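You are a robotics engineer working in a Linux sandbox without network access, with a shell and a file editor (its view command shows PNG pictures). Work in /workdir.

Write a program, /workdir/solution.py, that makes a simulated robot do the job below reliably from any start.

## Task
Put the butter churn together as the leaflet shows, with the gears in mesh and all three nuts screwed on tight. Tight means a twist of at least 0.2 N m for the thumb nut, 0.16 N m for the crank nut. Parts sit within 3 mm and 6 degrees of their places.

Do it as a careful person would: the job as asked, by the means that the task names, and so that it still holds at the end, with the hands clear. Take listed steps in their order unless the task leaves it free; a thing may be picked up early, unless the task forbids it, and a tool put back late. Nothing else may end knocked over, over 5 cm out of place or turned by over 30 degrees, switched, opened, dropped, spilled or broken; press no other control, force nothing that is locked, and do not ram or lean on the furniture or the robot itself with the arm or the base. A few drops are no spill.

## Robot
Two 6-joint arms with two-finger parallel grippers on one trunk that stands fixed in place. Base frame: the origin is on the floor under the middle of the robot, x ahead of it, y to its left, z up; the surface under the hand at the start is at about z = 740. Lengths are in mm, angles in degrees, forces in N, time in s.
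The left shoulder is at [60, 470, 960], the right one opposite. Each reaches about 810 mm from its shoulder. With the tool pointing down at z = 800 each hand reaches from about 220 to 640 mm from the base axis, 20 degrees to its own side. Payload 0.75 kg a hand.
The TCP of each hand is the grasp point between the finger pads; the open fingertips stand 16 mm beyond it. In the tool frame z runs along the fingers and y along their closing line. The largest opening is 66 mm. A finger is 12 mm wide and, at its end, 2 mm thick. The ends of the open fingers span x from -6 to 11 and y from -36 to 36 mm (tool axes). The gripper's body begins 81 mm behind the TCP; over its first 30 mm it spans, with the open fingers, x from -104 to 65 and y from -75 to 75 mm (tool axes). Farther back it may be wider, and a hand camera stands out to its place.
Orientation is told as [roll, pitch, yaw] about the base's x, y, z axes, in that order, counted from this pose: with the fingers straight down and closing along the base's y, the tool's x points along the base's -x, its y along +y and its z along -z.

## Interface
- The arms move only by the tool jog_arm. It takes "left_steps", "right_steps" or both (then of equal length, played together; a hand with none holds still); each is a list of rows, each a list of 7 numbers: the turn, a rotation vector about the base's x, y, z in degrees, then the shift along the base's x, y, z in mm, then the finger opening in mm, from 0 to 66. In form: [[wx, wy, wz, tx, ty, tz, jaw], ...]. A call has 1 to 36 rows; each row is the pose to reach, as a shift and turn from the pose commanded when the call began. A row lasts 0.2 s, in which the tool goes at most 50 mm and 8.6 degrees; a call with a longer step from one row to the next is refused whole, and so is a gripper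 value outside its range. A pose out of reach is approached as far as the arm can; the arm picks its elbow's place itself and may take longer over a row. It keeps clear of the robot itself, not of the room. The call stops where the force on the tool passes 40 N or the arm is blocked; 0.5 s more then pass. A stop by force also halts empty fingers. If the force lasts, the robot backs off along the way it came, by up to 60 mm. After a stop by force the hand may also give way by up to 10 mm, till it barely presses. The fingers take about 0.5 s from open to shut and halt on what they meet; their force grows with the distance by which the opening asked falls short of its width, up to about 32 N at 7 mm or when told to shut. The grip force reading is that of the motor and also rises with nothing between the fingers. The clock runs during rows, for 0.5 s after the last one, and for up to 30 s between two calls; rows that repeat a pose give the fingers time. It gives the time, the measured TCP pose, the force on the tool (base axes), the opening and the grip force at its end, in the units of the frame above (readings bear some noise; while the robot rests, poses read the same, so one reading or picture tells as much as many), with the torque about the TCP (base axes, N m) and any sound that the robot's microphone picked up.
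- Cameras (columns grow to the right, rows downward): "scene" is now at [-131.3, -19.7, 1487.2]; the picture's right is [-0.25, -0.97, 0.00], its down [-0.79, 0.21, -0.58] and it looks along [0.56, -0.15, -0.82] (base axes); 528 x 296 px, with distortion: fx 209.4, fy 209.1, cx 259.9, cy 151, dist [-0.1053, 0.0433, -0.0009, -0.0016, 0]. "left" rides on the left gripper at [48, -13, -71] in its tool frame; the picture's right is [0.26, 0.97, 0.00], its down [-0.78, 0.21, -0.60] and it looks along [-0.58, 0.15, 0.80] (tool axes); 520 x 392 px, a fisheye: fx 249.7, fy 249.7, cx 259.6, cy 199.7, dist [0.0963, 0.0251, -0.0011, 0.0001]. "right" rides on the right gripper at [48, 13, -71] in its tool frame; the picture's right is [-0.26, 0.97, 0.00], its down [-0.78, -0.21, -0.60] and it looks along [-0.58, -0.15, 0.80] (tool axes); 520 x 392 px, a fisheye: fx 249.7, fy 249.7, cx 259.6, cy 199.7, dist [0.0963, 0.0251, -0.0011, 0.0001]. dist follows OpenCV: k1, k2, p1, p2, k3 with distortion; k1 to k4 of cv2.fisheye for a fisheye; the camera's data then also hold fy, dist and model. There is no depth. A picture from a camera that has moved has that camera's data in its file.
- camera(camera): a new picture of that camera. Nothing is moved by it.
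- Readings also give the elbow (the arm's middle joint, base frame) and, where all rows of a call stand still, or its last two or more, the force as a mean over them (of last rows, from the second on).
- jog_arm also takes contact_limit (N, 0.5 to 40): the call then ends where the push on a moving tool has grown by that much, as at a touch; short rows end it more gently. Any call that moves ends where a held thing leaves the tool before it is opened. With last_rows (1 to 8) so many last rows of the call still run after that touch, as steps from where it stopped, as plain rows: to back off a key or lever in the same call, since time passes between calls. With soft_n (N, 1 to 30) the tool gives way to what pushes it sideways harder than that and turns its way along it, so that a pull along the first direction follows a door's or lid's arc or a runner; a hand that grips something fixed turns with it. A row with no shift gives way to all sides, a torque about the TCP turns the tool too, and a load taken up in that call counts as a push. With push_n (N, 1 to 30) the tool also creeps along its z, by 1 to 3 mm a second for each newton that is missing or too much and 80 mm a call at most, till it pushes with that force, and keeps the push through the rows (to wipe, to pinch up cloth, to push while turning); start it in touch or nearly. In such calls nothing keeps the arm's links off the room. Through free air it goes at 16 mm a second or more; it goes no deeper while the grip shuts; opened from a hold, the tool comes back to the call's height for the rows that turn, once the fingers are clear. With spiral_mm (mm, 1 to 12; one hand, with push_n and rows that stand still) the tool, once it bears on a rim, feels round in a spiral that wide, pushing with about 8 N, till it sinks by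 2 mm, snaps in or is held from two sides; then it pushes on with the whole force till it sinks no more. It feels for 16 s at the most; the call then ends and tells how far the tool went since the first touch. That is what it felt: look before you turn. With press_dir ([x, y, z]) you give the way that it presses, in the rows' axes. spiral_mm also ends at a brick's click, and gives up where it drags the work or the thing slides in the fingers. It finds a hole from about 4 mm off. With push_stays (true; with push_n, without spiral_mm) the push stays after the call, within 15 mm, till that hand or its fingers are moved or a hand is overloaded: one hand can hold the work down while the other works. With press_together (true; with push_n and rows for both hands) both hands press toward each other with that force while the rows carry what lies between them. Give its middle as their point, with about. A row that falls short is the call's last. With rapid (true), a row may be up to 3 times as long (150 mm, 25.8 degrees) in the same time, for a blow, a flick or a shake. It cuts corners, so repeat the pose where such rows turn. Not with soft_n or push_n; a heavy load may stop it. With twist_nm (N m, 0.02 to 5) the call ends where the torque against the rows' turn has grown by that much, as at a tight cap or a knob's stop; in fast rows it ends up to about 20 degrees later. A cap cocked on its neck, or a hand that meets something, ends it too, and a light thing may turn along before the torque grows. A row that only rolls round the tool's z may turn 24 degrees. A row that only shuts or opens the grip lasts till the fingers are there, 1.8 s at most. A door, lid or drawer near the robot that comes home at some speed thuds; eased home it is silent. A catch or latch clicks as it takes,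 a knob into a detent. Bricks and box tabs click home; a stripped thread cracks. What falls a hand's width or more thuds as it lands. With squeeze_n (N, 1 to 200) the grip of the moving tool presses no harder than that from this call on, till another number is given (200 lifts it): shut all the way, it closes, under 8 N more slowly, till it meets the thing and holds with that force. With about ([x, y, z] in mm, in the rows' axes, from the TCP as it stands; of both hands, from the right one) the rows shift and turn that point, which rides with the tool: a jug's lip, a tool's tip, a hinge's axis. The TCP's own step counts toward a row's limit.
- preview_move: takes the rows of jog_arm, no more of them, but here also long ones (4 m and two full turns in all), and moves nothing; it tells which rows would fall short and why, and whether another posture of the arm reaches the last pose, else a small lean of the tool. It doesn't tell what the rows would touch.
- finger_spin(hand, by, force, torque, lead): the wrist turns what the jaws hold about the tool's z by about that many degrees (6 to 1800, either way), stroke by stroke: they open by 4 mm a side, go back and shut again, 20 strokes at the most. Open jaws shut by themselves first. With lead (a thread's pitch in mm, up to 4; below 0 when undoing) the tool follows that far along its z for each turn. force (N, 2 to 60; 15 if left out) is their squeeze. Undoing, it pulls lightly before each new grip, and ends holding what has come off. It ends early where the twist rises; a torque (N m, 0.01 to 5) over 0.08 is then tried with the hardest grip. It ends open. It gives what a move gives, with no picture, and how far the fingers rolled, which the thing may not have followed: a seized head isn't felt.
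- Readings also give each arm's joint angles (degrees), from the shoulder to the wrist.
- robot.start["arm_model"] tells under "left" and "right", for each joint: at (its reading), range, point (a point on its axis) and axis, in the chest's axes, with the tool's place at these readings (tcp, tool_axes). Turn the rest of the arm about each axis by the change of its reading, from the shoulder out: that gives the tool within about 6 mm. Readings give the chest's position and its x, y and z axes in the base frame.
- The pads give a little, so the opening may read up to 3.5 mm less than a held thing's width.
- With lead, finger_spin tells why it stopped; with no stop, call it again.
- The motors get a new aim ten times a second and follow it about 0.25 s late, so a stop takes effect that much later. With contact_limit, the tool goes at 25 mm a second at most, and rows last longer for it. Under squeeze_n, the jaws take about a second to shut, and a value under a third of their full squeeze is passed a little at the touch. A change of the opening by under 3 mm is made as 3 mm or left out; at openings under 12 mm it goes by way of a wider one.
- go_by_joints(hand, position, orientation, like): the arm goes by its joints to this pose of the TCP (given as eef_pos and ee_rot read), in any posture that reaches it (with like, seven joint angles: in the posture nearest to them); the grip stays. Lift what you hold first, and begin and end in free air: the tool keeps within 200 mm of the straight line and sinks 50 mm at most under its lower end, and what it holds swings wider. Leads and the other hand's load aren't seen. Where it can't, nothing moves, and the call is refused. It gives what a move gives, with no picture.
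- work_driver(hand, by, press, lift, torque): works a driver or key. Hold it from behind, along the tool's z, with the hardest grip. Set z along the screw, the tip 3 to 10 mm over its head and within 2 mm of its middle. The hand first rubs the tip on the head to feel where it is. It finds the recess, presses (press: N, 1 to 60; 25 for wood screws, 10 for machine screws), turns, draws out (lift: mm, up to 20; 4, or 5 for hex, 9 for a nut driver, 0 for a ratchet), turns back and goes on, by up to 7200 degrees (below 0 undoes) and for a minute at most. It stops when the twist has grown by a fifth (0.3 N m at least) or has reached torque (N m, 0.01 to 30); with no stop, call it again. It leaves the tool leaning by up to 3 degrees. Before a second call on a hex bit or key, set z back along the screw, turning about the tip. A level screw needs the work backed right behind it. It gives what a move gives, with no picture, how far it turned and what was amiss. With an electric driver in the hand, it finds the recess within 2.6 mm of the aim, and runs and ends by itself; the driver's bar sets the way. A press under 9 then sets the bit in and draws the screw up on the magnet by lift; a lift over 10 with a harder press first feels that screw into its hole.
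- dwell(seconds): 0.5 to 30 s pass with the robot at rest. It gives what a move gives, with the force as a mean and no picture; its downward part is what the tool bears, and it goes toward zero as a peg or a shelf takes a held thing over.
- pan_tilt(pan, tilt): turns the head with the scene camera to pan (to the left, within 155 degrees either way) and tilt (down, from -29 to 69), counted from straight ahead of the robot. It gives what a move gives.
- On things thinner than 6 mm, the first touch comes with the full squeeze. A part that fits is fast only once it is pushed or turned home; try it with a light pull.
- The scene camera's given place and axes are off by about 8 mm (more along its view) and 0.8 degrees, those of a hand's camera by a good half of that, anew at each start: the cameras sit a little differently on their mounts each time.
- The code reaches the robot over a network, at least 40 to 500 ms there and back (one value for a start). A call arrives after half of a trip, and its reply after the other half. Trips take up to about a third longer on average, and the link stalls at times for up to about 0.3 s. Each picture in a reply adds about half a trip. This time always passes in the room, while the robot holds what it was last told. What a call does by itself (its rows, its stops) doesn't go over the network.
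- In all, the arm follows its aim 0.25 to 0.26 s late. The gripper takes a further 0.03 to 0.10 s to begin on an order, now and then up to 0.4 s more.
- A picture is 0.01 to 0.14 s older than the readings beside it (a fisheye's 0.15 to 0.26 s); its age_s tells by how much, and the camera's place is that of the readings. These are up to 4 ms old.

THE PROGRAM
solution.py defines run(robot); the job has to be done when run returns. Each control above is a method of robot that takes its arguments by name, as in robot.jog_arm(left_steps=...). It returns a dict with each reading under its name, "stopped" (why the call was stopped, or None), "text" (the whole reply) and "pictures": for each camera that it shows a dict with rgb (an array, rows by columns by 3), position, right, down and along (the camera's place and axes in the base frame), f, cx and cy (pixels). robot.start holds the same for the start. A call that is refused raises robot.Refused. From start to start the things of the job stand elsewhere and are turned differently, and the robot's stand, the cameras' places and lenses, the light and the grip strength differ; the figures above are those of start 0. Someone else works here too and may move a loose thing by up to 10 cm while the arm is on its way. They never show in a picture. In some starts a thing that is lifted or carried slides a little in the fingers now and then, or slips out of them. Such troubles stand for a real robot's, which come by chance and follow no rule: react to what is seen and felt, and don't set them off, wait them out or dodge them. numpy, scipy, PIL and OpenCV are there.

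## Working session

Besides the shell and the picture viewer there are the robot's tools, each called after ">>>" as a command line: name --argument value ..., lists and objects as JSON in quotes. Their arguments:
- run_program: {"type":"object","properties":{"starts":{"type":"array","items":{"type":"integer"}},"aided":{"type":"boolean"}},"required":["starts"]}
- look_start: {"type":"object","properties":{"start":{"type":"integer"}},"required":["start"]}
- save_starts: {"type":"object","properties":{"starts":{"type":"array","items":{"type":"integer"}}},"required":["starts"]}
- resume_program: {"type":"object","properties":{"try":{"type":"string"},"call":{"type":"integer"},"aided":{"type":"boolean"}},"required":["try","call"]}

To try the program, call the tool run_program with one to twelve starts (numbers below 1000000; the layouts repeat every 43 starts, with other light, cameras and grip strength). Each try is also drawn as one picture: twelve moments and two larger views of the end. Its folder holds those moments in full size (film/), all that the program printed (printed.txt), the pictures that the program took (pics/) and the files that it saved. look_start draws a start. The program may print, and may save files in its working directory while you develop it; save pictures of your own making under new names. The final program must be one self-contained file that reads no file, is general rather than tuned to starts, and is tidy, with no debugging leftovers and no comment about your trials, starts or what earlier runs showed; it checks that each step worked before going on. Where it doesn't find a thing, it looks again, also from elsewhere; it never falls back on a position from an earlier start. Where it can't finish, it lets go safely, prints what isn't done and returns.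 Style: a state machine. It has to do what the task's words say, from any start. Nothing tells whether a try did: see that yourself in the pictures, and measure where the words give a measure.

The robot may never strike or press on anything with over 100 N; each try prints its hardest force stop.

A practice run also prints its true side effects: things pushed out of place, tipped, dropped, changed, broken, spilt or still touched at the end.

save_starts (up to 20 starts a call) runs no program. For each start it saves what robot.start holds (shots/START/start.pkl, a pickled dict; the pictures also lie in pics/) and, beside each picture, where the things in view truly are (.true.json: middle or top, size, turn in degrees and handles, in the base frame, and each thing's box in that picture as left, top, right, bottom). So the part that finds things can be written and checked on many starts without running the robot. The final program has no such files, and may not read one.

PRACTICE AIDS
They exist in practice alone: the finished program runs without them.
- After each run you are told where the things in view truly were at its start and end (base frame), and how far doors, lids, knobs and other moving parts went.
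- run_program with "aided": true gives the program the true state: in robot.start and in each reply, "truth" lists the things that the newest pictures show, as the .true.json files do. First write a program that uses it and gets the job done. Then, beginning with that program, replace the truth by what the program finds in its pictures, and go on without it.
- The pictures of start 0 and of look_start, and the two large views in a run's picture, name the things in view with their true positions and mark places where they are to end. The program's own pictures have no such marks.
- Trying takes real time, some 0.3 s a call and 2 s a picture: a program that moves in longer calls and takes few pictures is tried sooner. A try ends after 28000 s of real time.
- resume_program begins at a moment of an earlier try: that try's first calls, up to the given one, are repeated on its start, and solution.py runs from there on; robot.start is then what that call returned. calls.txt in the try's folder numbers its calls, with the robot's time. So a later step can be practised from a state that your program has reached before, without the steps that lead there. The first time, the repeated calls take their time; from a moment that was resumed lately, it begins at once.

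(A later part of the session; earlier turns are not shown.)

```bash
cd /workdir; cat src/p5_bench.py src/p7_job.py
```

```text
# ---------------------------------------------------------------- the table and what stands on it

NEAR_SIDE, FAR_SIDE, HALF_WIDTH = 180.0, 720.0, 660.0
SIGHT, CLOSE_SIGHT = 520.0, 340.0
STANDS = [(295, -55), (280, -45), (265, -35), (250, -30)]
RESTING = spread(9, 9, 2.5, 0.3, 0.3, 6)
KNOWN = spread(2.5, 2.5, 1.2, 0.3, 0.3, 2)
FOUND = spread(3, 3, 3, 0.3, 0.3, 10)
END_DOUBT = spread(1.4, 1.4, 0.4, 0.05, 0.05, 6)
VIEW_DOUBT = spread(1.2, 1.2, 1.2, 0.3, 0.3, 0.3)


def table_spots(picture, step, sight=SIGHT):
    """A grid over the part of the table that a picture shows."""
    spots = np.mgrid[NEAR_SIDE:FAR_SIDE:step, -HALF_WIDTH:HALF_WIDTH:step].reshape(2, -1).T
    seen = apply(inv(picture.camera), np.c_[spots, np.full(len(spots), TABLE + 15)])
    return spots[picture.shows(picture.project(seen)) & (np.linalg.norm(seen, axis=1) < sight) & (seen[:, 2] > 0)]


def askew(T):
    return tilt_of(T) > 6


def fallen(T):
    return tilt_of(T) > 42


def tilting(thing):
    return spread(4, 4, 4, 8, 8, 0, about=thing.shape.heart)


def levelled(T):
    return T if askew(T) else upright(*T[:3, 3], yaw_of(T))


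class Bench:
    """All that is known of the frame, the parts and the trays."""

    def __init__(self):
        self.frame = Thing('frame', frame_shape(), green, 0.42, 1.0, range(-90, 90, 15), twins=(180,))
        self.frame.local = np.eye(4)
        self.trays = [Thing('tray', tray_shape(*size), white, 0.65, 1.9, range(0, 180, 6)) for size in ((245, 270, 14), (118, 355, 20))]
        self.parts = churn_parts()
        self.paddle_end = Thing('paddle end', paddle_end_shape(), grey, 0.45, 1.5, range(0, 90, 15))
        self.stud_end = Thing('stud end', stud_end_shape(), grey, 0.55, 1.5)
        self.named = {thing.name: thing for thing in (self.frame, *self.parts)}

    def loose(self):
        return [part for part in self.parts if part.local is None and part.held is None]

    def known(self):
        return [thing for thing in (self.frame, *self.trays, *self.parts) if thing.pose is not None]

    def rested(self, T):
        """The pose stood upright on the table or on a tray, unless it lies askew or on top of something else."""
        if askew(T) or T[2, 3] > TABLE + 25:
            return levelled(T)
        in_tray = any(tray.sure and tray.shape.solids[0].hole.distance(apply(inv(tray.pose), [T[:3, 3]]))[0] < 0
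                      for tray in self.trays)
        return upright(*T[:2, 3], TABLE + TRAY_FLOOR * in_tray, yaw_of(T))

    def gap(self, points, margins=0.0, without=None):
        """How much room these points have, beyond their margins, from all that stands about."""
        gap, margins = 30.0, np.broadcast_to(margins, len(points))
        for thing in self.known():
            if thing is not without and thing.held is None:
                local = apply(inv(thing.pose), points)
                near = (np.hypot(local[:, 0], local[:, 1]) < thing.rough.radius + 40) & (local[:, 2] < thing.rough.height + 40)
                if near.any():
                    gap = min(gap, float((thing.rough.distance(local[near]) - margins[near]).min()))
        return gap

    # -- the churn

    def move_churn(self, T):
        for thing in (self.frame, *self.parts):
            if thing.local is not None:
                thing.pose = T @ thing.local

    def mount(self, part, T):
        """Notes that a part sits on the churn, by where its top is."""
        local = inv(self.frame.pose) @ T
        part.local = upright(*apply(local, (0, 0, part.shape.height))[:2], part.place[2], yaw_of(local))
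        part.pose, part.sure = self.frame.pose @ part.local, True

    def seats(self, part):
        """The poses in the frame in which a part fits onto what it goes on."""
        on = self.named[part.seat.on]
        place, yaw = apply(on.local, part.place - on.place), yaw_of(on.local)
        if part.name == 'large gear':
            pinion = self.named['small gear'].local
            line = bearing(pinion[:3, 3] - place)
            yaw = line - wrap(yaw_of(pinion) - line, 30) * 12 / 30
        return [upright(*place, yaw + more) for more in range(0, 360, part.seat.period or 10)]

    def lane(self):
        """The frame's way to a stand where both hands reach it from above: first nearer, then sideways."""
        start = upright(*self.frame.pose[:2, 3], TABLE, yaw_of(self.frame.pose))
        for x, y in STANDS:
            corners = [start, shifted(start, (x - start[0, 3], 0, 0)), upright(x, y, TABLE, 180 * round(yaw_of(start) / 180))]
            lane = [between(A, B, share) for A, B in zip(corners, corners[1:])
                    for share in np.linspace(0, 1, int(apart(A, B) / 70) + 2)[1:]]
            if not any(self.swept(tray, tray.pose, lane[-2:]) for tray in self.trays if tray.sure):
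                break
        return lane

    def swept(self, thing, T, lane):
        points = apply(T, thing.rough.points) * (1, 1, 0) + (0, 0, TABLE + 5)
        return any(self.frame.shape.solids[0].distance(apply(inv(U), points)).min() < 12 for U in lane)

    def hinders(self, part, T, lane):
        """Whether a part would be in the frame's way, or too near its posts to be picked up."""
        posts = apply(lane[-1], [(POST[0], side * POST[1], 0) for side in (1, -1)])
        on_table = apply(T, part.skin)[:, 2].min() < TABLE + 3
        return np.linalg.norm((posts - T[:3, 3])[:, :2], axis=1).min() < 105 or on_table and self.swept(part, T, lane)

    # -- seeing

    @staticmethod
    def shown(picture, thing, T, sight=SIGHT + 60):
        """The share of a thing that a picture would show."""
        points = apply(inv(picture.camera) @ T, thing.rough.points)
        return float((picture.shows(picture.project(points)) & (np.linalg.norm(points, axis=1) < sight)).mean())

    def measure(self, picture, thing, expected, doubt, camera=VIEW_DOUBT, twins=False):
        """Fits a thing near where it is expected.

        The fit tells where it was 'seen', what 'share' of it showed, its 'score' and whether it is 'good'.
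        """
        view = inv(picture.camera)
        screens = [(other.rough, view @ other.pose) for other in self.known()
                   if other is not thing and other.sure and apart(other.pose, expected) < 150]

        def belief(T):
            lever = carry_over(inv(T))
            return T, doubt + lever @ camera @ lever.T

        def match(T):
            points, directions, sides = sketch(picture, thing.shape, T, screens, 900)
            pixels, normals = picture.normals(apply(T, points)[None], directions[None] @ T[:3, :3].T)
            return float(likeness(picture, pixels, normals, sides, thing.colour, 1).sum() / max(picture.shows(pixels).sum(), 1))

        prior = belief(view @ expected)
        fit = Fit(picture, thing.shape, hunt(picture, thing.shape, thing.colour, *prior, screens)[0], *prior, screens)
        if abs(fit.support - thing.least) < 0.15:
            fit = max(fit, Fit(picture, thing.shape, prior[0], *prior, screens), key=lambda fit: fit.merit)
        if twins and thing.twins and fit.count:
            twist = max((upright(0, 0, 0, yaw) for yaw in (0, *thing.twins)), key=lambda twist: match(fit.pose @ twist))
            fit = Fit(picture, thing.shape, fit.pose @ twist, *belief(prior[0] @ twist), screens)
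        fit.seen, fit.good = picture.camera @ fit.pose, fit.support >= thing.least and fit.count >= 25
        fit.score = fit.support + match(fit.pose) if fit.good else 0.0
        fit.share = fit.count / np.clip(len(outline(picture, thing.shape, fit.pose, whole=True)[0]), 1, 900)
        return fit

    def measure_loose(self, picture, thing, expected, doubt):
        """Fits a thing that stands or lies askew; if it is on its side, the way round that explains more edges."""
        fit = self.measure(picture, thing, levelled(expected), doubt + tilting(thing) * askew(expected))
        if fit.good and fallen(fit.seen) and thing.lying is not None:
            other = self.measure(picture, thing, fit.seen @ inv(thing.lying) @ upright(0, 0, 0, 180) @ thing.lying, tilting(thing) / 25)
            fit.seen = max(fit, other, key=lambda fit: fit.count * (fit.support - 0.1)).seen
        return fit

    def remount(self, picture, part, guide):
        """Sees just how a part sits on the churn. Of the paddle only the end shows, once the bridge is on."""
        if part.name != 'paddle':
            fit = self.measure(picture, part, part.pose, spread(1.5, 1.5, 1, 0.3, 0.3, 3), twins=True)
        elif self.named['bridge'].done:
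            fit = self.measure(picture, self.paddle_end, part.pose, END_DOUBT, VIEW_DOUBT / 100)
        else:
            fit = self.measure(picture, part, part.pose, spread(1.5, 1.5, 1, 1.5, 1.5, 12))
        if fit.good:
            self.mount(part, fit.seen)
            if part.name == guide:
                self.move_churn(fit.seen @ inv(part.local))

    def find_stud(self, picture, nut):
        """Moves a thumb nut's place from the middle of the bridge's eye to where the stud is."""
        bridge = self.named['bridge']
        fit = self.measure(picture, self.stud_end, self.frame.pose @ self.seats(nut)[0], END_DOUBT, VIEW_DOUBT / 100)
        if fit.good:
            nut.place[:2] = (apply(inv(bridge.pose), fit.seen[:3, 3]) + bridge.place)[:2]

    def review(self, picture, wanted):
        """Checks the places of the loose parts that a picture shows from near by, and seeks those that are gone."""
        checked = [part for part in self.loose() if part.pose is not None
                   and (part is wanted or self.shown(picture, part, part.pose, CLOSE_SIGHT) > 0.8)]
        fits = [self.measure_loose(picture, part, part.pose, RESTING) for part in checked]
        finds = [(fit.score / part.telling, part, fit.seen) for part, fit in zip(checked, fits)]
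        for part in checked:
            part.sure = False
        self.believe(finds, 1.0)
        self.discover([picture], checked, [wanted])
        self.believe(finds, 0.45)

    def candidates(self, picture, thing, shape, lies, near=None):
        """Poses at which a picture may show a thing."""
        spots = table_spots(picture, 7.0 if thing in self.trays else 3.5)
        if near is not None:
            spots = spots[np.linalg.norm(spots - near[:2, 3], axis=1) < 130]
        poses = [T for _, T in sweep(picture, shape, thing.colour, spots, [upright(0, 0, TABLE + 3) @ lie for lie in lies])]
        return [T for T in poses if self.shown(picture, thing, T) > (0.5 if thing in self.trays else 0.7) and not self.taken(thing, T)]

    def standing(self, picture, thing, doubt=FOUND, near=None):
        """Fits of a thing at the places where it may stand."""
        lies = [upright(0, 0, 0, yaw) for yaw in thing.yaws]
        return [self.measure(picture, thing, T, doubt) for T in self.candidates(picture, thing, thing.rough, lies, near)]

    def upset(self, picture, part):
        """Fits of a part at the places where it may lean on something or lie on its side."""
        fits = [fit for fit in self.standing(picture, part, FOUND + tilting(part), part.pose) if not fallen(fit.seen)]
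        lies = [] if part.lying is None else [upright(0, 0, 0, yaw) @ part.lying for yaw in range(0, 360, 15)]
        fits += [self.measure_loose(picture, part, T, FOUND) for T in self.candidates(picture, part, part.shape, lies, part.pose)]
        return [fit for fit in fits if askew(fit.seen) and fit.support > part.least + 0.1]

    @staticmethod
    def search(pictures, things, fits):
        """The trust, thing and pose of each fit that the pictures give for things whose places are not known."""
        finds = []
        for picture in pictures:
            finds += [(fit.score / thing.telling * min(fit.share / 0.7, 1) * (1.1 if fallen(fit.seen) else 1), thing, fit.seen)
                      for thing in things if not thing.sure for fit in fits(picture, thing)]
            picture.maps.clear()
        return finds

    def discover(self, pictures, things, perhaps_upset=(), least=1.0):
        """Looks all over the pictures for things: first the trays, then what clearly stands upright, then the rest."""
        finds = self.search(pictures, things, self.standing)
        self.believe([find for find in finds if find[1] in self.trays], 1.0)
        finds = [find for find in finds if find[1] not in self.trays]
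        self.believe(finds, 1.12)
        self.believe(finds + self.search(pictures, perhaps_upset, self.upset), least)

    def believe(self, finds, least):
        """Notes the finds that deserve more trust than the least, the best first; a place that misled before counts less."""
        finds = [(trust * 0.8 ** sum(apart(T, U) < 20 for U in thing.misses), thing, T) for trust, thing, T in finds]
        for trust, thing, T in sorted(finds, key=lambda find: -find[0]):
            if trust > least and not thing.sure and not self.taken(thing, T):
                self.note(thing, T)

    def taken(self, thing, T):
        return any(other.sure for other in self.overlapping(thing, T))

    def overlapping(self, thing, T):
        def within(a, A, b, B):
            return b.rough.distance(apply(inv(B) @ A, [(0, 0, 6), a.rough.heart])).min() < 6
        if thing in self.trays:
            return [tray for tray in self.trays if tray is not thing and tray.sure and apart(tray.pose, T) < 170]
        return [other for other in self.known() if other is not thing and other not in self.trays and T[2, 3] < TABLE + 60
                and (within(thing, T, other, other.pose) or within(other, other.pose, thing, T))]

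    def note(self, thing, T):
        for other in self.overlapping(thing, T):
            if other.local is None:
                other.pose = None
        thing.pose, thing.sure = upright(*T[:2, 3], TABLE, yaw_of(T)) if thing in self.trays else self.rested(T), True
# ---------------------------------------------------------------- the job

PATIENCE = 6
FRAME_VIEWS = [(317, 0, 0, 5.0), (283, 30, 0, 2.0), (254, 5, 55, 1.5), (254, 5, -55, 1.5)]
SURVEYS = [[(550, 190, 0), (550, 400, 0), (330, 300, 0)], [(380, 50, -40), (620, 300, 40), (450, 470, -40), (260, 420, 40)]]


class Job:
    """The state machine: each state is a method that gives the next one."""

    def __init__(self, robot):
        self.robot, self.bench = robot, Bench()
        self.hands = {side: Hand(robot, side, self.bench) for side in ('left', 'right')}
        self.hand, self.part = None, None
        self.sightings, self.marks, self.setbacks = [], [], Counter()
        self.surveyed = False

    def run(self):
        state = self.start
        while state is not None:
            try:
                state = state()
            except (Trouble, self.robot.Refused) as trouble:
                print(f'{state.__name__}: {trouble}')
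                self.setbacks[self.part] += 1
                if state == self.give_up:
                    state = self.let_go
                elif state == self.let_go:
                    state = self.report
                else:
                    state = self.recover if self.setbacks[self.part] <= PATIENCE else self.give_up

    def park(self, but=None):
        for hand in self.hands.values():
            if hand.side != but:
                hand.park()

    def use(self, side):
        """Makes one hand the working one, with the other out of its way."""
        self.park(but=side)
        self.hand = self.hands[side]
        return self.hand

    def drawn_in(self):
        frame = self.bench.frame
        return apart(frame.pose, self.bench.lane()[-1]) < 25 or any(part.local is not None for part in self.bench.parts)

    def frame_from_above(self):
        """The frame's pose as the head's camera shows it."""
        frame = self.bench.frame
        for pan, tilt in ((0, 48), (25, 55), (-25, 55)):
            self.robot.pan_tilt(pan=pan, tilt=tilt)
            picture = Picture(self.robot.camera(camera='scene')['pictures']['scene'])
            picture.camera = picture.told
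            spots = table_spots(picture, 7.0, 1200)
            spots = spots[np.abs(spots[:, 1] - 12 * pan) < 300]
            for merit, T in sweep(picture, frame.shape, green, spots, [upright(0, 0, TABLE, yaw) for yaw in frame.yaws], 1):
                if merit > 0.45:
                    return T
        raise Trouble('the frame is not to be seen')

    def study_frame(self, hand, sightings, marks):
        """Looks at the frame from several sides, and after each picture works out the arms' errors anew."""
        frame, count = self.bench.frame, 0
        for distance, lean, roll, _ in FRAME_VIEWS:
            picture = hand.view(apply(frame.pose, (0, 0, 50)), distance, lean, roll, gauge=True)
            doubt = FRAME_VIEWS[count][3]
            fit = self.bench.measure(picture, frame, frame.pose, spread(8, 8, 0.3, 0.2, 0.2, 5),
                                     spread(*[3 * doubt] * 3, *[doubt] * 3), twins=not sightings)
            if fit.support > 0.5:
                count += 1
                sightings.append((hand, picture.joints, fit, len(marks) - 1))
                marks[-1][2] = yaw_of(fit.seen)
                marks[:] = calibrate(list(self.hands.values()), sightings, marks)
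                self.bench.move_churn(upright(*marks[-1][:2], TABLE, marks[-1][2]))
        return count

    def move_together(self, goals):
        count = int(max(apart(hand.pose, goal) for hand, goal in goals.items()) / 10) + 2
        aims = {hand: [hand.aim(*row) for row in zip(*hand.course([hand.pose, goal], eased(count)))] for hand, goal in goals.items()}
        reply = self.robot.jog_arm(**{hand.side + '_steps': hand.rows_for(rows) for hand, rows in aims.items()})
        for hand, rows in aims.items():
            hand.account(reply, rows[-1])
        if reply['stopped']:
            raise Trouble(f'the frame does not come along: {reply["stopped"]}')

    def behold(self, part, height=0.0):
        """Makes sure by sight that a part is on the churn, so high above its seat."""
        hand, bench = self.use(part.side), self.bench
        for roll in (None, 40, -40):
            picture = hand.snap() if roll is None else hand.view(apply(part.pose, part.shape.heart), 170, roll=roll)
            hand.see_churn(picture, part.seat.guide)
            fit = bench.measure(picture, part, raised(part.pose, height), spread(2, 2, 3, 1.5, 1.5, 3))
            error = apply(inv(bench.frame.pose), fit.seen[:3, 3]) - part.place
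            if fit.good and norm(error[:2]) < 5 and abs(error[2] - height) < 4:
                return bench.mount(part, fit.seen)
        part.local, part.pose, part.sure = None, fit.seen, fit.good
        raise Trouble(f'the {part.name} does not sit in its place')

    # -- states

    def start(self):
        self.park()
        return self.choose

    def choose(self):
        bench = self.bench
        self.part = next((part for part in bench.parts if not part.done), None)
        if self.part is None:
            return self.finish
        if not bench.frame.sure:
            return self.locate
        if not self.surveyed or self.part.pose is None:
            return self.survey
        if not self.drawn_in():
            lane = bench.lane()
            self.part = next((part for part in bench.loose() if part.pose is not None and bench.hinders(part, part.pose, lane)), None)
            return self.draw_in if self.part is None else self.find
        if self.part.local is not None:
            return self.resume if self.part.thread else self.inspect
        return self.aim

    def locate(self):
        """Finds the frame, and by it the arms' own errors."""
        self.park()
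        first = self.frame_from_above()
        self.bench.move_churn(first)
        sightings, marks = list(self.sightings), [*self.marks, np.r_[first[:2, 3], yaw_of(first)]]
        counts = []
        for hand in self.hands.values():
            counts.append(self.study_frame(hand, sightings, marks))
            hand.park()
        if min(counts) < 2 or apart(self.frame_from_above(), first) > 15:
            calibrate(list(self.hands.values()), self.sightings, self.marks)
            raise Trouble('the frame was not seen in one place throughout')
        self.sightings, self.marks, self.bench.frame.sure = sightings, marks, True
        return self.choose

    def survey(self):
        """Looks over the whole table for the loose parts and the trays."""
        loose = self.bench.loose()
        for part in loose:
            part.sure = False
        pictures, things = [], [*self.bench.trays, *loose]
        for places, perhaps_upset, least in zip(SURVEYS, ((), loose), (1.0, 0.85)):
            for hand in self.hands.values():
                self.use(hand.side)
                pictures += [hand.view((x, hand.sign * y, TABLE), 330, roll=hand.sign * roll) for x, y, roll in places]
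            self.bench.discover(pictures, things, perhaps_upset, least)
            if all(thing.sure for thing in things):
                break
        self.surveyed = True
        for part in loose:
            part.pose = part.pose if part.sure else None
        if self.part.pose is None:
            raise Trouble(f'the {self.part.name} is not to be seen')
        return self.choose

    def draw_in(self):
        """Slides the frame by its posts to where both hands reach it from above."""
        frame, lane = self.bench.frame, self.bench.lane()
        posts = sorted((POST, POST * (1, -1)), key=lambda post: -apply(frame.pose, (*post, 0))[1])
        for hand, post in zip(self.hands.values(), posts):
            grasp = hand.best_grasp(frame, Grip(post, 75, POST_TOP, 46, 11.0, 32))
            if grasp.tool is None:
                raise Trouble(f'the {hand.side} hand cannot reach the frame')
            hand.reach_for(grasp)
        frame.sure = False
        for hand in self.hands.values():
            hand.clasp('post', 11.0)
        holds = {hand: inv(upright(*frame.pose[:2, 3], TABLE, yaw_of(frame.pose))) @ hand.pose for hand in self.hands.values()}
        for T in lane:
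            self.move_together({hand: shifted(T, (-6, 0, 0)) @ hold for hand, hold in holds.items()})
            self.bench.move_churn(T)
        for hand in self.hands.values():
            hand.grip(46)
        for hand in self.hands.values():
            hand.release(46)
        return self.choose

    def aim(self):
        """Sees, with an empty hand, just how the things sit that the next part has to fit."""
        bench, part, seat = self.bench, self.part, self.part.seat
        names = [seat.guide, seat.on] + ['small gear'] * (part.name == 'large gear')
        mates = [bench.named[name] for name in dict.fromkeys(names) if name != 'frame']
        if mates:
            hand = self.use(part.side)
            picture = hand.view(apply(bench.frame.pose, (*part.place[:2], STUD_TOP)), 140)
            if not hand.see_churn(picture, 'frame') and not hand.see_churn(picture, seat.guide):
                bench.frame.sure = False
                raise Trouble('the churn is not where it was')
            for mate in mates:
                bench.remount(picture, mate, seat.guide)
            if part.thread and seat.on == 'bridge':
                bench.find_stud(picture, part)
        return self.find

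    def find(self):
        """Looks at the part and its neighbours from above, and round about if it is gone."""
        part = self.part
        hand = self.use(part.side)
        place = apply(part.pose, part.shape.heart)
        for distance, roll in ((250, 0), (330, 50), (330, -50)):
            self.bench.review(hand.view(place, distance, roll=roll), part)
            if part.sure:
                return self.pick
        part.pose = None
        raise Trouble(f'the {part.name} is gone from its place')

    def pick(self):
        part = self.part
        for side in sorted(self.hands, key=lambda side: side != part.side):
            grasp = self.hands[side].best_grasp(part, part.grip)
            if grasp.tool is not None:
                part.misses.append(pose(part.pose[:3, 3], (part.pose @ grasp.tool)[:3, :3]))
                self.use(side).pick_up(grasp)
                part.misses.pop()
                return self.put_on if self.drawn_in() else self.set_aside
        raise Trouble(f'no hand can take the {part.name} where it is')

    def set_aside(self):
        """Puts the part down where it is in nobody's way and easy to take."""
        self.hand.set_down(self.hand.free_spot(self.hands[self.part.side], self.bench.lane()))
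        return self.choose

    def put_on(self):
        hand, part = self.hand, self.part
        seat = hand.best_seat() if hand.side == part.side else None
        if seat is None:
            self.setbacks[part] += 0.5
            return self.set_aside
        hand.hover(seat)
        if part.thread:
            hand.start_thread(seat)
            return self.screw
        hand.lower(seat)
        hand.release(part.grip.opening - 2)
        self.bench.mount(part, part.pose)
        return self.inspect

    def resume(self):
        """Brings the fingers back around a nut that is on its stud."""
        hand, nut = self.use(self.part.side), self.part
        if not hand.see_churn(hand.view(apply(nut.pose, nut.shape.heart), 140), nut.seat.guide):
            self.bench.frame.sure = False
            raise Trouble('the churn is not where it was')
        self.behold(nut, nut.still_to_go)
        hand.jaw = nut.grip.opening - 4
        hand.go(hand.around(nut, 30))
        hand.travel(hand.around(nut, 3), 10)
        return self.screw

    def screw(self):
        self.hand.tighten(self.part)
        return self.inspect

    def inspect(self):
        """Checks that the part sits in its place."""
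        self.behold(self.part)
        self.part.done = True
        return self.choose

    def recover(self):
        """Gets both hands into free air after a setback."""
        for hand in self.hands.values():
            hand.sure = False
            if hand.dropped:
                part, hand.cargo = hand.cargo, None
                part.pose, part.held, part.sure = upright(*apply(hand.pose, part.held[:3, 3])[:2], TABLE), None, False
            if hand.cargo is None and hand.jaw == 0:
                hand.release(min(hand.opening + 20, OPEN))
            clear = hand.cleared(raised(hand.pose, 10))
            hand.slide(clear)
        if self.hand is not None and self.hand.cargo is not None:
            return self.put_on if self.bench.frame.sure and self.drawn_in() and self.setbacks[self.part] % 2 else self.set_aside
        return self.choose

    def give_up(self):
        if self.hand is not None and self.hand.cargo is not None and not self.hand.dropped:
            self.hand.slide(self.hand.cleared(self.hand.pose))
            self.set_aside()
        return self.let_go

    def let_go(self):
        for hand in self.hands.values():
            if hand.jaw == 0:
                hand.release(min(hand.opening + 20, OPEN))
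        return self.finish()

    def finish(self):
        self.park()
        return self.report

    def report(self):
        missing = [part.name for part in self.bench.parts if not part.done]
        print('Not in place: ' + ', '.join(missing) + '.' if missing else 'The churn is put together.')


def run(robot):
    Job(robot).run()
```

```bash
cd /workdir; cat src/p2_parts.py
```

```text
# ---------------------------------------------------------------- the churn's parts
# Each part has its origin under its bore. The frame's front faces its -x.

TABLE = 740.0
TRAY_FLOOR = 6.0
PLATE = 10.2
POST = np.array([22.1, 64.3])
POST_TOP, STUD_TOP = 133.0, 148.5
BRIDGE = 7.7
PIN = np.array([-42.7, 0.0])
PIN_TOP = 43.9


def frame_shape():
    solids = [prism(rounded(139.7, 176, 20.3) + (0.66, 0), 0, PLATE, smooth=True, tag='plate'),
              cylinder(55, PLATE, 15.6, hole=cylinder(51.1, PLATE, 15.6), tag='ring')]
    for side in (1, -1):
        solids += [cylinder(6.2, PLATE, POST_TOP, POST * (1, side), tag='post'),
                   cylinder(3.9, POST_TOP, STUD_TOP, POST * (1, side), tag='stud')]
    return Shape(solids, 2.0, faint=('ring foot', 'ring hole foot', 'post foot'), bare=('stud',))


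def jar_shape():
    return Shape([cylinder(50, 0.5, 100, tag='wall')], 2.5, clear=True, lines=[(50.3, height) for height in (30, 50, 70)])


def paddle_shape():
    solids = [cylinder(4.85, 0, 119.7, tag='shaft'), prism(square(7), 119.7, 140.3, tag='square'),
              cylinder(7.75, 16.8, 75, tag='wood')]
    for low, high in ((18.4, 41.9), (48.8, 70.3)):
        solids += [prism(bar(-end, end, 3.5), low, high, tag='blade') for end in 33.75 * np.eye(2)]
    return Shape(solids, bare=('shaft', 'square'))


def paddle_end_shape():
    return Shape([prism(square(7), 139.7, 140.3, tag='end')], 0.4)


def stud_end_shape():
    return Shape([cylinder(3.1, 7.5, 7.8, tag='end')], 0.4, faint=('end foot', 'end side'))


def lid_shape():
    return Shape([cylinder(51.2, 7.4, 10.6, tag='disc'),
                  cylinder(11.7, 10.6, 27, hole=cylinder(5.3, 10.6, 27), tag='hub')])


def bridge_shape():
    solids = [cylinder(13.1, 0, BRIDGE, hole=cylinder(7.5, 0, BRIDGE), tag='hub'),
              cylinder(10.8, 0, BRIDGE, PIN, tag='boss'), prism(bar((-8, 0), PIN, 17.7), 0, BRIDGE, tag='arm'),
              cylinder(4.0, BRIDGE, 37.2, PIN, tag='pin'), cylinder(3.3, 37.2, PIN_TOP, PIN, tag='thread')]
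    for eye in (POST, POST * (1, -1)):
        solids += [cylinder(11.9, 0, BRIDGE, eye, hole=cylinder(5.5, 0, BRIDGE, eye), tag='eye'),
                   prism(bar(8 * unit(eye), eye - 6 * unit(eye), 15.3), 0, BRIDGE, tag='arm')]
    return Shape(solids, bare=('pin', 'thread'))


def thumb_nut_shape():
    return Shape([cylinder(14.2, 5.4, 14.9, hole=cylinder(4.05, 5.4, 14.9), tag='knurl'),
                  cylinder(7.9, 0, 5.4, hole=cylinder(4.05, 0, 5.4), tag='collar')], 1.0)


def small_gear_shape():
    solids = [cylinder(9.64, 0, 16.8, hole=prism(square(7.2), 0, 16.8), tag='hub')]
    return Shape(solids + [prism(tooth(30 * k, 9.3, 13.85, 2.9, 0.6), 0, 8.9, tag='tooth') for k in range(12)], 1.0)


def large_gear_shape():
    solids = [cylinder(27.95, 0, 8.5, tag='disc'), cylinder(12, 8.5, 20.7, tag='hub'),
              prism(square(14.1), 20.7, 26.4, hole=prism(square(8.8), 20.7, 26.4), tag='square'),
              prism(square(14.1), 26.4, 27.4, top=square(11), hole=prism(square(8.8), 26.4, 27.4), tag='bevel')]
    return Shape(solids + [prism(tooth(6 + 12 * k, 27.75, 31.9, 3.0, 0.6), 0, 8.5, tag='tooth') for k in range(30)])


def crank_shape():
    knob, weight = (46.1, 0), (-35.1, 0)
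    return Shape([cylinder(15, 0, 5.5, hole=prism(square(14.9), 0, 5.5), tag='eye'),
                  prism(bar((9, 0), knob, 12.4), 0, 5.5, tag='arm'), prism(bar((-9, 0), weight, 12.4), 0, 5.5, tag='arm'),
                  cylinder(8.7, 5.5, 31.6, knob, top=9.2, tag='knob'), cylinder(13.8, 0, 11.6, weight, tag='weight'),
                  cylinder(13.8, 11.6, 13.6, weight, top=12.4, tag='cap')], bare=('eye', 'arm', 'weight', 'cap'))


def crank_nut_shape():
    return Shape([cylinder(13.1, 5, 14.3, tag='knurl'), cylinder(13.1, 14.3, 16.5, top=9, tag='dome')], 1.0)


def tray_shape(length, width, height):
    """A tray's rim."""
    hollow = prism(rounded(length - 8, width - 8, 14), -50, height + 50, smooth=True)
    return Shape([prism(rounded(length, width, 18), 0, height, hole=hollow, smooth=True, tag='rim')], 3.0,
                 faint=('rim foot', 'rim side'))


@functools.lru_cache(None)
def finger_shape(opening):
    """Both fingers in the tool's axes."""
    solids = []
    for side in (1, -1):
        def section(x0, x1, inner, outer):
            y0, y1 = sorted((side * (opening / 2 + inner), side * (opening / 2 + outer)))
            return np.array([[x1, y1], [x0, y1], [x0, y0], [x1, y0]])
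        middle = section(-21.1, 19.1, 5.42, 25.75)
        solids += [prism(middle, -38, 16.2, top=section(-1.44, 8.48, 0.05, 1.76), smooth=True, tag='wedge'),
                   prism(section(-27.35, 26, 7.2, 34), -55, -38, top=middle, smooth=True, tag='root'),
                   prism(section(-36, 0, 6, 34), -81, -55, top=section(-27.35, 0, 7.2, 34), smooth=True, tag='root')]
    return Shape(solids, 1.0, faint=('wedge foot', 'root foot', 'root top', 'root side'))


@functools.lru_cache(None)
def hand_skin(opening):
    """Points all over the hand in the tool's axes, and the gap that each should keep from other things."""
    body = np.array([[65.0, 75], [-104, 75], [-104, -75], [65, -75]])
    points = np.vstack([finger_shape(opening).skin(7), cylinder(17, -81, -60, (48, 0)).skin(15),
                        cylinder(45, -230, -111).skin(25)] + [prism(k * body, -111, -81).skin(20) for k in (1, 0.75, 0.5)])
    return points, np.clip(1.5 + 0.12 * (16 - points[:, 2]), 1.5, 11)


def green(r, g, b):
    return ((g - np.maximum(r, b)) / (g + 10) - 0.04) / 0.1


def red(r, g, b):
    return ((r - np.maximum(g, b)) / (r + 10) - 0.25) / 0.2


def brass(r, g, b):
    return ((np.minimum(r, g) - b) / (g + 10) - 0.2) / 0.2


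def wood(r, g, b):
    return ((r - b) / (r + 10) - 0.15) / 0.15


def white(r, g, b):
    return (r / (b + 10) - 0.76) / 0.12


def grey(r, g, b):
    return np.minimum(1.6 - green(r, g, b), (np.minimum(r, b) - 35) / 25)


def black(r, g, b):
    most, least = np.maximum(np.maximum(r, g), b), np.minimum(np.minimum(r, g), b)
    return np.minimum((140 - most) / 50, (0.4 - (most - least) / (most + 20)) / 0.15)


def dark(r, g, b):
    return (110 - np.maximum(np.maximum(r, g), b)) / 40


def stack(*steps):
    """A plain stand-in for a round part, from the radius and top of each step."""
    feet = [0] + [top for _, top in steps]
    return Shape([cylinder(radius, foot, top, tag='step') for (radius, top), foot in zip(steps, feet)])


def toppled(tilt, middle, height):
    """The pose of a thing on its side, with this point of its axis so high over the origin."""
    return pose((0, 0, height), turn((0, tilt, 0))) @ upright(0, 0, -middle, 45)


class Thing:
    """Something on the table, how to tell it in a picture, and what is known of its place.

    least is the share of its edges that a picture must match where it is expected, and telling the score
    that it needs elsewhere; yaws are those to try in a search; twins are turns after which it looks nearly
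    the same; lying is its pose once it has toppled. Besides its pose it has a 'local' one in the frame while it is on the churn, and a 'held' one
    in the tool while it is carried.
    """

    def __init__(self, name, shape, colour, least, telling, yaws=(0,), rough=None, twins=(), lying=None):
        self.name, self.shape, self.colour, self.least, self.telling = name, shape, colour, least, telling
        self.yaws, self.rough, self.twins, self.lying = yaws, rough or shape, twins, lying
        self.round = len(yaws) == 1 and not twins
        self.pose, self.sure, self.misses = None, False, []
        self.local, self.held, self.place = None, None, np.zeros(3)


# The fingertips close 'at' this place, 'tip' mm high where the part is 'top' mm high, and then read 'width'.
# 'yaws' is None where any will do; 'pinch' is the point of the tool that meets the part.
Grip = namedtuple('Grip', 'at tip top opening width lean yaws pinch', defaults=(0, None, (3, 0, 9)))
# A part meets what it goes 'on' at 'entry' mm above its place, and fits every 'period' degrees.
# The hand steers by the 'guide'. A part with a 'door' comes in from that side instead of from above.
Seat = namedtuple('Seat', 'entry on guide period door', defaults=('frame', 'frame', None, None))
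# A nut runs down in about 'turn' degrees, and is then tightened to 'twist'; 'needed' is the least that will do.
Thread = namedtuple('Thread', 'turn twist needed')
PITCH = 1.25


class Part(Thing):
    """A thing that goes to a place in the frame, with the hand that puts it there."""

    def __init__(self, *looks, side, grip, place, seat, thread=None, **more):
        super().__init__(*looks, **more)
        self.side, self.grip, self.place, self.seat, self.thread = side, grip, np.array(place, float), seat, thread
        self.grasped, self.score, self.turned, self.done = None, 0.0, 0.0, False
        self.skin = self.rough.skin(12)

    @property
    def leeway(self):
        """How far it can still slide down in the fingers."""
        pinched = apply(inv(self.grasped), self.grip.pinch)[2]
        return max(self.grip.top - pinched + 7, 1.0)

    @property
    def still_to_go(self):
        """How far a nut has yet to go down its thread."""
        return PITCH * max(self.thread.turn - self.turned, 0) / 360

    def could_hang(self, held):
        """Whether it can have slid to this pose in the tool without falling out."""
        slide = apply(inv(held), self.grip.pinch) - apply(inv(self.grasped), self.grip.pinch)
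        return norm(slide[:2]) < 7 and -7 < slide[2] < self.leeway + 2


def churn_parts():
    """The parts in the leaflet's order."""
    top, on_axis = POST_TOP + BRIDGE, (0, 0, 9)
    crank_yaws = [side + skew for side in (0, 180) for skew in (0, 15, -15, 30, -30)]
    thumb_nuts = [
        Part(name, thumb_nut_shape(), brass, 0.55, 1.9, rough=stack((14.2, 14.9)), lying=toppled(90, 10, 14.2),
             side='right', grip=Grip((0, 0), 4.5, 15, 44, 26.5, pinch=on_axis),
             place=(POST[0], side * POST[1], top), seat=Seat(7.4, 'bridge', 'bridge'), thread=Thread(2035, 0.3, 0.2))
        for name, side in (('first thumb nut', -1), ('second thumb nut', 1))]
    return [
        Part('jar', jar_shape(), None, 0.42, 0.95,
             side='left', grip=Grip((0, -48.6), 71, 100, 26, 4.0, 20),
             place=(0, 0, 11.5), seat=Seat(5.0, door=(100, 0, 40))),
        Part('paddle', paddle_shape(), wood, 0.42, 1.15, range(0, 90, 15), lying=toppled(105, 50, 29),
             side='left', grip=Grip((0, 0), 103, 141, 36, 8.6, 20),
             place=(0, 0, 18), seat=Seat(10.0, 'jar')),
        Part('lid', lid_shape(), None, 0.55, 1.25,
             side='left', grip=Grip((0, 0), 12.8, 27, 44, 22.6, 10),
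             place=(0, 0, 106), seat=Seat(53.0, 'paddle')),
        Part('bridge', bridge_shape(), green, 0.5, 1.4, range(0, 360, 10),
             side='right', grip=Grip((-24, 0), 0.6, 8, 36, 17.5, 10, (0, 180)),
             place=(0, 0, POST_TOP), seat=Seat(15.5, period=360)),
        *thumb_nuts,
        Part('small gear', small_gear_shape(), brass, 0.45, 0.82, rough=stack((12.5, 8.9), (9.6, 16.8)), twins=(30, 60),
             lying=toppled(90, 4.5, 13.4), side='right', grip=Grip((0, 0), 11.3, 17, 36, 17.9),
             place=(0, 0, top), seat=Seat(18.3, 'paddle', 'bridge', 90)),
        Part('large gear', large_gear_shape(), red, 0.42, 0.85, rough=stack((30.5, 8.5), (12, 20.7), (8, 27.4)),
             twins=range(12, 180, 12), side='right', grip=Grip((0, 0), 11.8, 21, 40, 23.4),
             place=(*PIN, top), seat=Seat(36.2, 'bridge', 'bridge', 12)),
        Part('crank', crank_shape(), wood, 0.4, 1.15, range(0, 360, 10),
             side='right', grip=Grip((0, 0), 0.7, 6, 46, 28.9, 0, crank_yaws),
             place=(*PIN, top + 21), seat=Seat(6.7, 'large gear', 'large gear', 90)),
        Part('crank nut', crank_nut_shape(), black, 0.55, 2.0, lying=toppled(90, 10, 13.1),
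             side='right', grip=Grip((0, 0), 7.5, 15, 40, 24.7, pinch=on_axis),
             place=(*PIN, POST_TOP + 37.2), seat=Seat(6.9, 'large gear', 'large gear'), thread=Thread(1920, 0.26, 0.16))]
```

```bash
cd /workdir/runs/035_start45; grep -n "pick:\|state\|not where" out.txt | cut -c1-200 | tail -40; sed -n '370,412p' calls.txt | cut -c1-140
```

```text
227:pick: the second thumb nut is not where it was
245:pick: the second thumb nut is not where it was
263:pick: the second thumb nut is not where it was
281:pick: the second thumb nut is not where it was
370 708.0 s jog_arm
371 708.2 s camera
372 713.3 s jog_arm
373 713.4 s camera
374 719.1 s jog_arm
375 719.2 s camera
376 724.1 s jog_arm
377 724.3 s camera
378 726.8 s jog_arm
379 726.9 s camera
380 729.0 s jog_arm
381 730.7 s jog_arm
382 731.6 s go_by_joints
383 736.8 s jog_arm
384 736.9 s camera
385 742.7 s jog_arm
386 742.9 s camera
387 747.3 s jog_arm
388 747.5 s camera
389 749.8 s jog_arm
390 749.9 s camera
391 752.0 s jog_arm
392 753.7 s jog_arm
393 754.6 s go_by_joints
394 756.0 s jog_arm
395 757.0 s go_by_joints
396 762.1 s jog_arm
397 762.3 s camera
398 768.0 s jog_arm
399 768.1 s camera
400 773.8 s jog_arm
401 773.9 s camera
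402 776.2 s jog_arm
403 776.3 s camera
404 778.3 s jog_arm
405 780.0 s jog_arm
406 780.9 s go_by_joints
407 786.1 s jog_arm
408 786.2 s camera
409 791.7 s jog_arm
410 791.9 s camera
411 797.4 s jog_arm
412 797.5 s camera
```

```bash
cd /workdir/dev; cat hooks.py hooks2.py | head -230; cat t_lie.py | head -60; cat t_job.py
```

```text
# ---------------------------------------------------------------- dev hooks
import pickle, time, traceback, base64, zlib, os
np.set_printoptions(suppress=True, linewidth=200, precision=2)
class Tap:
    """logs every call"""
    def __init__(s, robot, n=0):
        s.r = robot; s.start = robot.start; s.n = n; s.log = []; s.Refused = robot.Refused; s.truth = robot.start.get('truth'); s.time = robot.start.get('time_s')
    def __getattr__(s, name):
        if name.startswith('__') or name == 'r': raise AttributeError(name)
        def call(**kw):
            s.n += 1
            rep = getattr(s.r, name)(**kw)
            s.log.append(dict(n=s.n, name=name, kw=kw, rep={k: v for k, v in rep.items() if k != 'pictures'}))
            if rep.get('truth'): s.truth = rep['truth']
            s.time = rep.get('time_s', s.time)
            return rep
        return call
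    def __getstate__(s): return dict(n=s.n)
    def __setstate__(s, d): s.__dict__.update(d)
TRUE = {'frame': ('churn frame', (0.66, 0), 90), 'bridge': ('churn bridge', (-10, 0), 90), 'large gear': ('large gear', (0, 0), 90), 'small gear': ('small gear', (0, 0), 90),
        'first thumb nut': ('thumb nut', (0, 0), 0), 'second thumb nut': ('thumb nut', (0, 0), 0), 'crank nut': ('crank nut', (0, 0), 0), 'crank': ('crank', (3, 0), 0),
        'lid': ('churn lid', (0, 0), 0), 'jar': ('churn jar', (0, 0), 0), 'paddle': ('churn paddle', (0, 0), 0)}
def true_items(truth, name):
    return [t for t in (truth or []) if t['name'] == TRUE[name][0]]
def true_pose(truth, name, near=None):
    L = true_items(truth, name)
    if not L: return None
    t = L[-1] if name.startswith('second') else L[0]
    if near is not None: t = min(L, key=lambda t: norm(np.array(t['centre']) - near))
    _, c, dy = TRUE[name]
    return upright(t['centre'][0], t['centre'][1], t['foot_top_z'][0], t['yaw'] + dy) @ pose((-c[0], -c[1], 0))
def brief(T): return f'({T[0,3]:.1f},{T[1,3]:.1f},{T[2,3]:.1f} yaw {yaw_of(T):.1f} tilt {tilt_of(T):.1f})'
def told(truth, name): return [(t['centre'][:2], t['foot_top_z'], t['yaw'], t['tilt']) for t in true_items(truth, name)]
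def extra(r): return [l for l in r['text'].split('\n') if not l.startswith(('left_', 'right_', 'chest', 'head', 'time', 'left joints', 'right joints', 'stops so far'))]
import sys
DEV = dict(tap=None, shots=[], states=[], quiet=0, job=None)
def N(): return DEV['tap'].n
def plain(f): return {k: v for k, v in f.__dict__.items() if k not in ('picture', 'points', 'directions', 'random', 'tags', 'belief', 'matched')}
def thing_state(t): return {a: b for a, b in t.__dict__.items() if a in ('pose', 'sure', 'misses', 'local', 'held', 'grasped', 'score', 'turned', 'done', 'place') or a in getattr(t, 'SAVED', ())}
def things_of(job): return [job.bench.frame, *job.bench.trays, *job.bench.parts]
def dump_state(job):
    nm = lambda x: None if x is None else x.name
    hands = {s: {**{k: v for k, v in h.__dict__.items() if k not in ('robot', 'bench', 'reply', 'cargo', 'chain')}, 'cargo': nm(h.cargo), 'chain': h.chain.__dict__} for s, h in job.hands.items()}
    rest = {k: v for k, v in job.__dict__.items() if k not in ('start', 'robot', 'bench', 'hands', 'hand', 'part', 'sightings', 'setbacks')}
    return pickle.dumps(dict(hands=hands, things=[thing_state(t) for t in things_of(job)], hand=job.hand and job.hand.side, part=nm(job.part), rest=rest,
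        setbacks={nm(k): v for k, v in job.setbacks.items()}, sightings=[(a.side, j, dict(pose=f.pose, weights=f.weights), m) for a, j, f, m in job.sightings]))
def load_state(job, blob):
    d = pickle.loads(blob); named = lambda n: None if n is None else job.bench.named[n]
    for s, v in d['hands'].items():
        h = job.hands[s]; h.chain.__dict__.update(v.pop('chain')); h.cargo = named(v.pop('cargo')); h.__dict__.update(v)
    for t, v in zip(things_of(job), d['things']): t.__dict__.update(v)
    job.hand = d['hand'] and job.hands[d['hand']]; job.part = named(d['part']); job.__dict__.update(d['rest'])
    job.setbacks = Counter({named(k): v for k, v in d['setbacks'].items()}); job.sightings = []
    for side, j, f, m in d['sightings']:
        g = Fit.__new__(Fit); g.__dict__.update(f); job.sightings.append((job.hands[side], j, g, m))
def patch(cls, name):
    def deco(f):
        old = getattr(cls, name)
        new = functools.wraps(old)(lambda self, *a, **k: f(old, self, *a, **k)); setattr(cls, name, new)
    return deco
@patch(Arm, 'snap')
def _(old, self, *a, **k):
    p = old(self, *a, **k); p.n = N()
    p.shot = dict(n=N(), side=self.side, joints=self.joints, camera=p.camera, tool=p.tool, mount=self.mount, opening=self.opening, fits=[], truth=DEV['tap'].truth); DEV['shots'].append(p.shot)
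    return p
@patch(Bench, 'discover')
def _(old, self, pictures, things, *more):
    DEV['quiet'] += 1; was = [t for t in things if not t.sure]
    try: old(self, pictures, things, *more)
    finally: DEV['quiet'] -= 1
    if was: print(N(), 'discover', ' | '.join(f"{t.name} {np.round(t.pose[:3,3]).astype(int) if t.sure else '-'}{f' t{tilt_of(t.pose):.0f}' if t.sure and askew(t.pose) else ''}{verr(t, t.pose, None) if t.sure else ''}" for t in was))
def all_truth_now():
    T = {}
    for s in DEV['shots']:
        names = {t['name'] for t in s['truth'] or []}
        for t in s['truth'] or []:
            if 'foot_top_z' in t and t['name'] in ('thumb nut', 'enamel tray'): T[(t['name'], tuple(np.round(np.array(t['centre'][:2]) / 5)))] = t
            elif 'foot_top_z' in t: T[t['name']] = t
    return list(T.values())
def verr(thing, T, truth):
    truth = truth if truth is not None else all_truth_now()
    if thing.name not in TRUE: return ''
    L = [t for t in true_items(truth, thing.name) if 'foot_top_z' in t]
    if not L: return ''
    U = true_pose(L, thing.name, T[:3, 3]); t = min(L, key=lambda t: norm(np.array(t['centre']) - T[:3, 3]))
    per = {'small gear': 90, 'large gear': 90, 'paddle': 90}.get(thing.name, 360)
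    return f" err {np.round((T - U)[:3, 3], 1)}" + ('' if thing.round else f" {wrap(yaw_of(T) - yaw_of(U), per):.1f}") + (f" tilt {t['tilt']:.0f}" if t.get('tilt', 0) > 1.5 else '')
@patch(Bench, 'measure')
def _(old, self, picture, thing, expected, *a, **k):
    f = old(self, picture, thing, expected, *a, **k)
    if not DEV['quiet'] and hasattr(picture, 'shot'):
        picture.shot['fits'].append((thing.name, expected, plain(f))); m = step_of(inv(expected) @ f.seen)
        print(f"  {picture.n} see {thing.name}{'*' if thing.held is not None else ''} {f.support:.2f}/{f.count}/{f.score:.2f}{'' if f.good else ' BAD'} by {np.round(m, 1)}{verr(thing, f.seen, picture.shot['truth'])}")
    return f
def seat_gap(h):
    s = DEV.get('seat')
    return np.round(h.gap_to(h.bench.frame.pose @ s), 1) if s is not None and h.cargo is not None else ''
for _n in ('dip', 'peck', 'slide'):
    @patch(Arm, _n)
    def _(old, self, *a, _n=_n, **k):
        r = old(self, *a, **k); r = self.reply; print(f"  {N()} {_n} {np.round(a[0], 1) if _n != 'slide' else ''} gap {seat_gap(self)} F {np.round(self.force)} {[e[:70] for e in extra(r)]}"); return r
@patch(Arm, 'settle')
def _(old, self, goal, point=(0, 0, 0), *a, **k):
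    n = N(); r = old(self, goal, point, *a, **k)
    if not r or N() - n > 3: print(f"  {N()} settle {N() - n} {'' if r else 'UNSETTLED'} {np.round(self.miss(goal, point), 1)}")
    return r
@patch(Arm, 'roll')
def _(old, self, angle, *a, **k):
    z = self.pose[2, 3]; r = old(self, angle, *a, **k)
    if self.jaw == 0 and 'axis' in k: DEV.setdefault('tw', []).append(f"{-self.twist*100:.0f}")
    elif self.jaw == 0: print(f"  {N()} roll {angle:.0f} j5 {self.joints[5]:.0f} twist {self.twist:.3f} dz {self.pose[2, 3] - z:.2f} open {self.opening} {r['stopped'] or ''}"[:120])
    return r
@patch(Hand, 'wrench')
def _(old, self, nut):
    DEV['tw'] = []; t = nut.turned; r = old(self, nut); print(f"  {N()} wrench {r:.2f} idle {np.median(self.idle_twists):.2f} from {t:.0f} to {nut.turned:.0f} open {self.opening}: {' '.join(DEV['tw'])}"); return r
@patch(Hand, 'clasp')
def _(old, self, name, width, *a):
    try: old(self, name, width, *a)
    finally: print(f"  {N()} clasp {name} {self.opening} ({width}) force {self.reply[self.side + '_grasp_force']}")
@patch(Hand, 'best_grasp')
def _(old, self, thing, grip):
    g = old(self, thing, grip)
    if g.tool is not None: T = thing.pose @ g.tool; print(f"  grasp {self.side} {thing.name} at {np.round(thing.pose[:3, 3])} cost {g.cost:.1f} lean {180 - tilt_of(g.tool):.0f} tip {g.grip.tip} open {g.grip.opening} world {180 - tilt_of(T):.0f} j {np.round(self.joints_for(T)[3:])} room {self.room(T, grip.opening, thing):.1f} stretch {self.stretch(T):.0f}")
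    return g
@patch(Hand, 'free_spot')
def _(old, self, *a):
    t = time.process_time(); T = old(self, *a); U = self.holding(T); print(f"  spot {brief(T)} tool lean {180 - tilt_of(U):.0f} joints {np.round(self.joints_for(U))} {time.process_time() - t:.0f}s"); return T
@patch(Hand, 'best_seat')
def _(old, self):
    s = DEV['seat'] = old(self); print('  seat', None if s is None else brief(s), 'held', np.round(step_of(pose(axes=DOWN) @ self.cargo.held), 1)); return s
@patch(Arm, 'account')
def _(old, self, reply, aim):
    e = [x for x in extra(reply) if x.strip() and any(w in x.lower() for w in ('sound', 'heard', 'thud', 'click', 'crack', 'left the', 'slip'))]
    if reply['stopped'] or e: print(f"  {N()} !! {reply['stopped']} {e}"[:250])
    return old(self, reply, aim)
STATES = 'start choose locate survey draw_in aim find pick set_aside put_on resume screw inspect recover give_up let_go finish report'.split() + EXTRA_STATES
for _n in STATES:
    @patch(Job, _n)
    def _(old, self, _n=_n):
        if _n != 'choose':
            print(f"== {N()} {_n} {self.part.name if self.part else ''} t={DEV['tap'].time} real={time.time() - DEV['t0']:.0f}")
            DEV['states'].append((N(), _n, self.part and self.part.name, dump_state(self)))
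            if STOP and STOP(self, _n): return None
        r = old(self)
        if _n == 'locate': print('  errors', [h.errors for h in self.hands.values()], 'marks', np.round(self.marks, 1).tolist(), [round(s[2].misfit) for s in self.sightings], told(DEV['shots'][-1]['truth'], 'frame'))
        return r
def run(robot):
    real = sys.stdout; sys.stdout = open('out.txt', 'w', buffering=1)
    tap = DEV['tap'] = Tap(robot); DEV['t0'] = time.time(); DEV['shots'] = []; DEV['states'] = []; job = None
    saved = pickle.loads(zlib.decompress(base64.b64decode(RESUME))) if RESUME else None
    try:
        if saved: tap.start = saved['start']
        job = Job(tap)
        if saved:
            load_state(job, saved['blob']); tap.n = saved['n']; job.start = getattr(job, saved['state'])
            for h in job.hands.values(): h.reply = robot.start
        job.run()
    except Exception:
        traceback.print_exc(file=sys.stdout); traceback.print_exc(file=real, limit=-2)
    start = {**tap.start, 'pictures': {k: {**v, 'rgb': np.zeros((4, 4, 3), np.uint8)} for k, v in tap.start['pictures'].items()}}
    pickle.dump(dict(log=tap.log, shots=DEV['shots'], states=DEV['states'], start=start), open('log.pkl', 'wb'))
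    sys.stdout.close(); sys.stdout = real
    lines = open('out.txt').read().split('\n')
    print('\n'.join(l[:110] for l in lines if l and not l.startswith((' ', '==')) and 'discover' not in l)[-900:], f'calls {tap.n} cpu {time.process_time():.0f} MB {__import__("resource").getrusage(0).ru_maxrss // 1024}')
from show import *
import time
exec(open('hooks.py').read())
def load_bench(L,n):
    st=[x for x in L["states"] if x[0]<=n][-1]; d=pickle.loads(st[3]); b=Bench()
    for t,v in zip([b.frame,*b.trays,*b.parts],d['things']): t.__dict__.update(v)
    return b
def pic_of(run,L,n):
    s={s['n']:s for s in L['shots']}[n]; p=load_pic(run,n); p.mask(finger_shape(round(s['opening'],1)),inv(s['mount'])); p.camera,p.tool=s['camera'],s['tool']; return p,s
if __name__=='__main__':
    run=sys.argv[1]; L=load_log(run); print([(x[0],x[1]) for x in L['states']][:12])
    S=[x[0] for x in L['states']]; k=[i for i,x in enumerate(L['states']) if x[1]=='survey'][0]
    b=load_bench(L,S[k]); ns=[s['n'] for s in L['shots'] if S[k]<s['n']<=S[k+1]][:6]
    P=[pic_of(run,L,n)[0] for n in ns]; t=time.time()
    old=Bench.finds
    def f(self,p,th,fallen):
        r=list(old(self,p,th,fallen))
        if fallen or any(askew(x[2]) for x in r): print(ns[P.index(p)],th.name,fallen,[(round(x[0],2),brief(x[2])) for x in r])
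        return r
    Bench.finds=f
    b.discover(P,[*b.trays,*b.parts]); print(time.time()-t)
    for x in b.parts: print(x.name, x.sure and brief(x.pose), x.sure and x.pose[:3,2])
    print([(t['centre'],t['tilt'],t['yaw']) for s in L['shots'] for t in true_items(s['truth'],'first thumb nut') if t['tilt']>5][:1])
from t_lie import *
exec(open('hooks2.py').read().split('def patch')[0]) if 'def load_state' not in open('hooks.py').read() else None
class FakeRobot:
    Refused=RuntimeError
    def __init__(s,L): s.start=L['start']
def load_job(run,n,state=None):
    L=load_log(run); st=[x for x in L['states'] if x[0]<=n and (state is None or x[1]==state)][-1]
    job=Job(FakeRobot(L)); load_state(job,st[3]); return job,L
```

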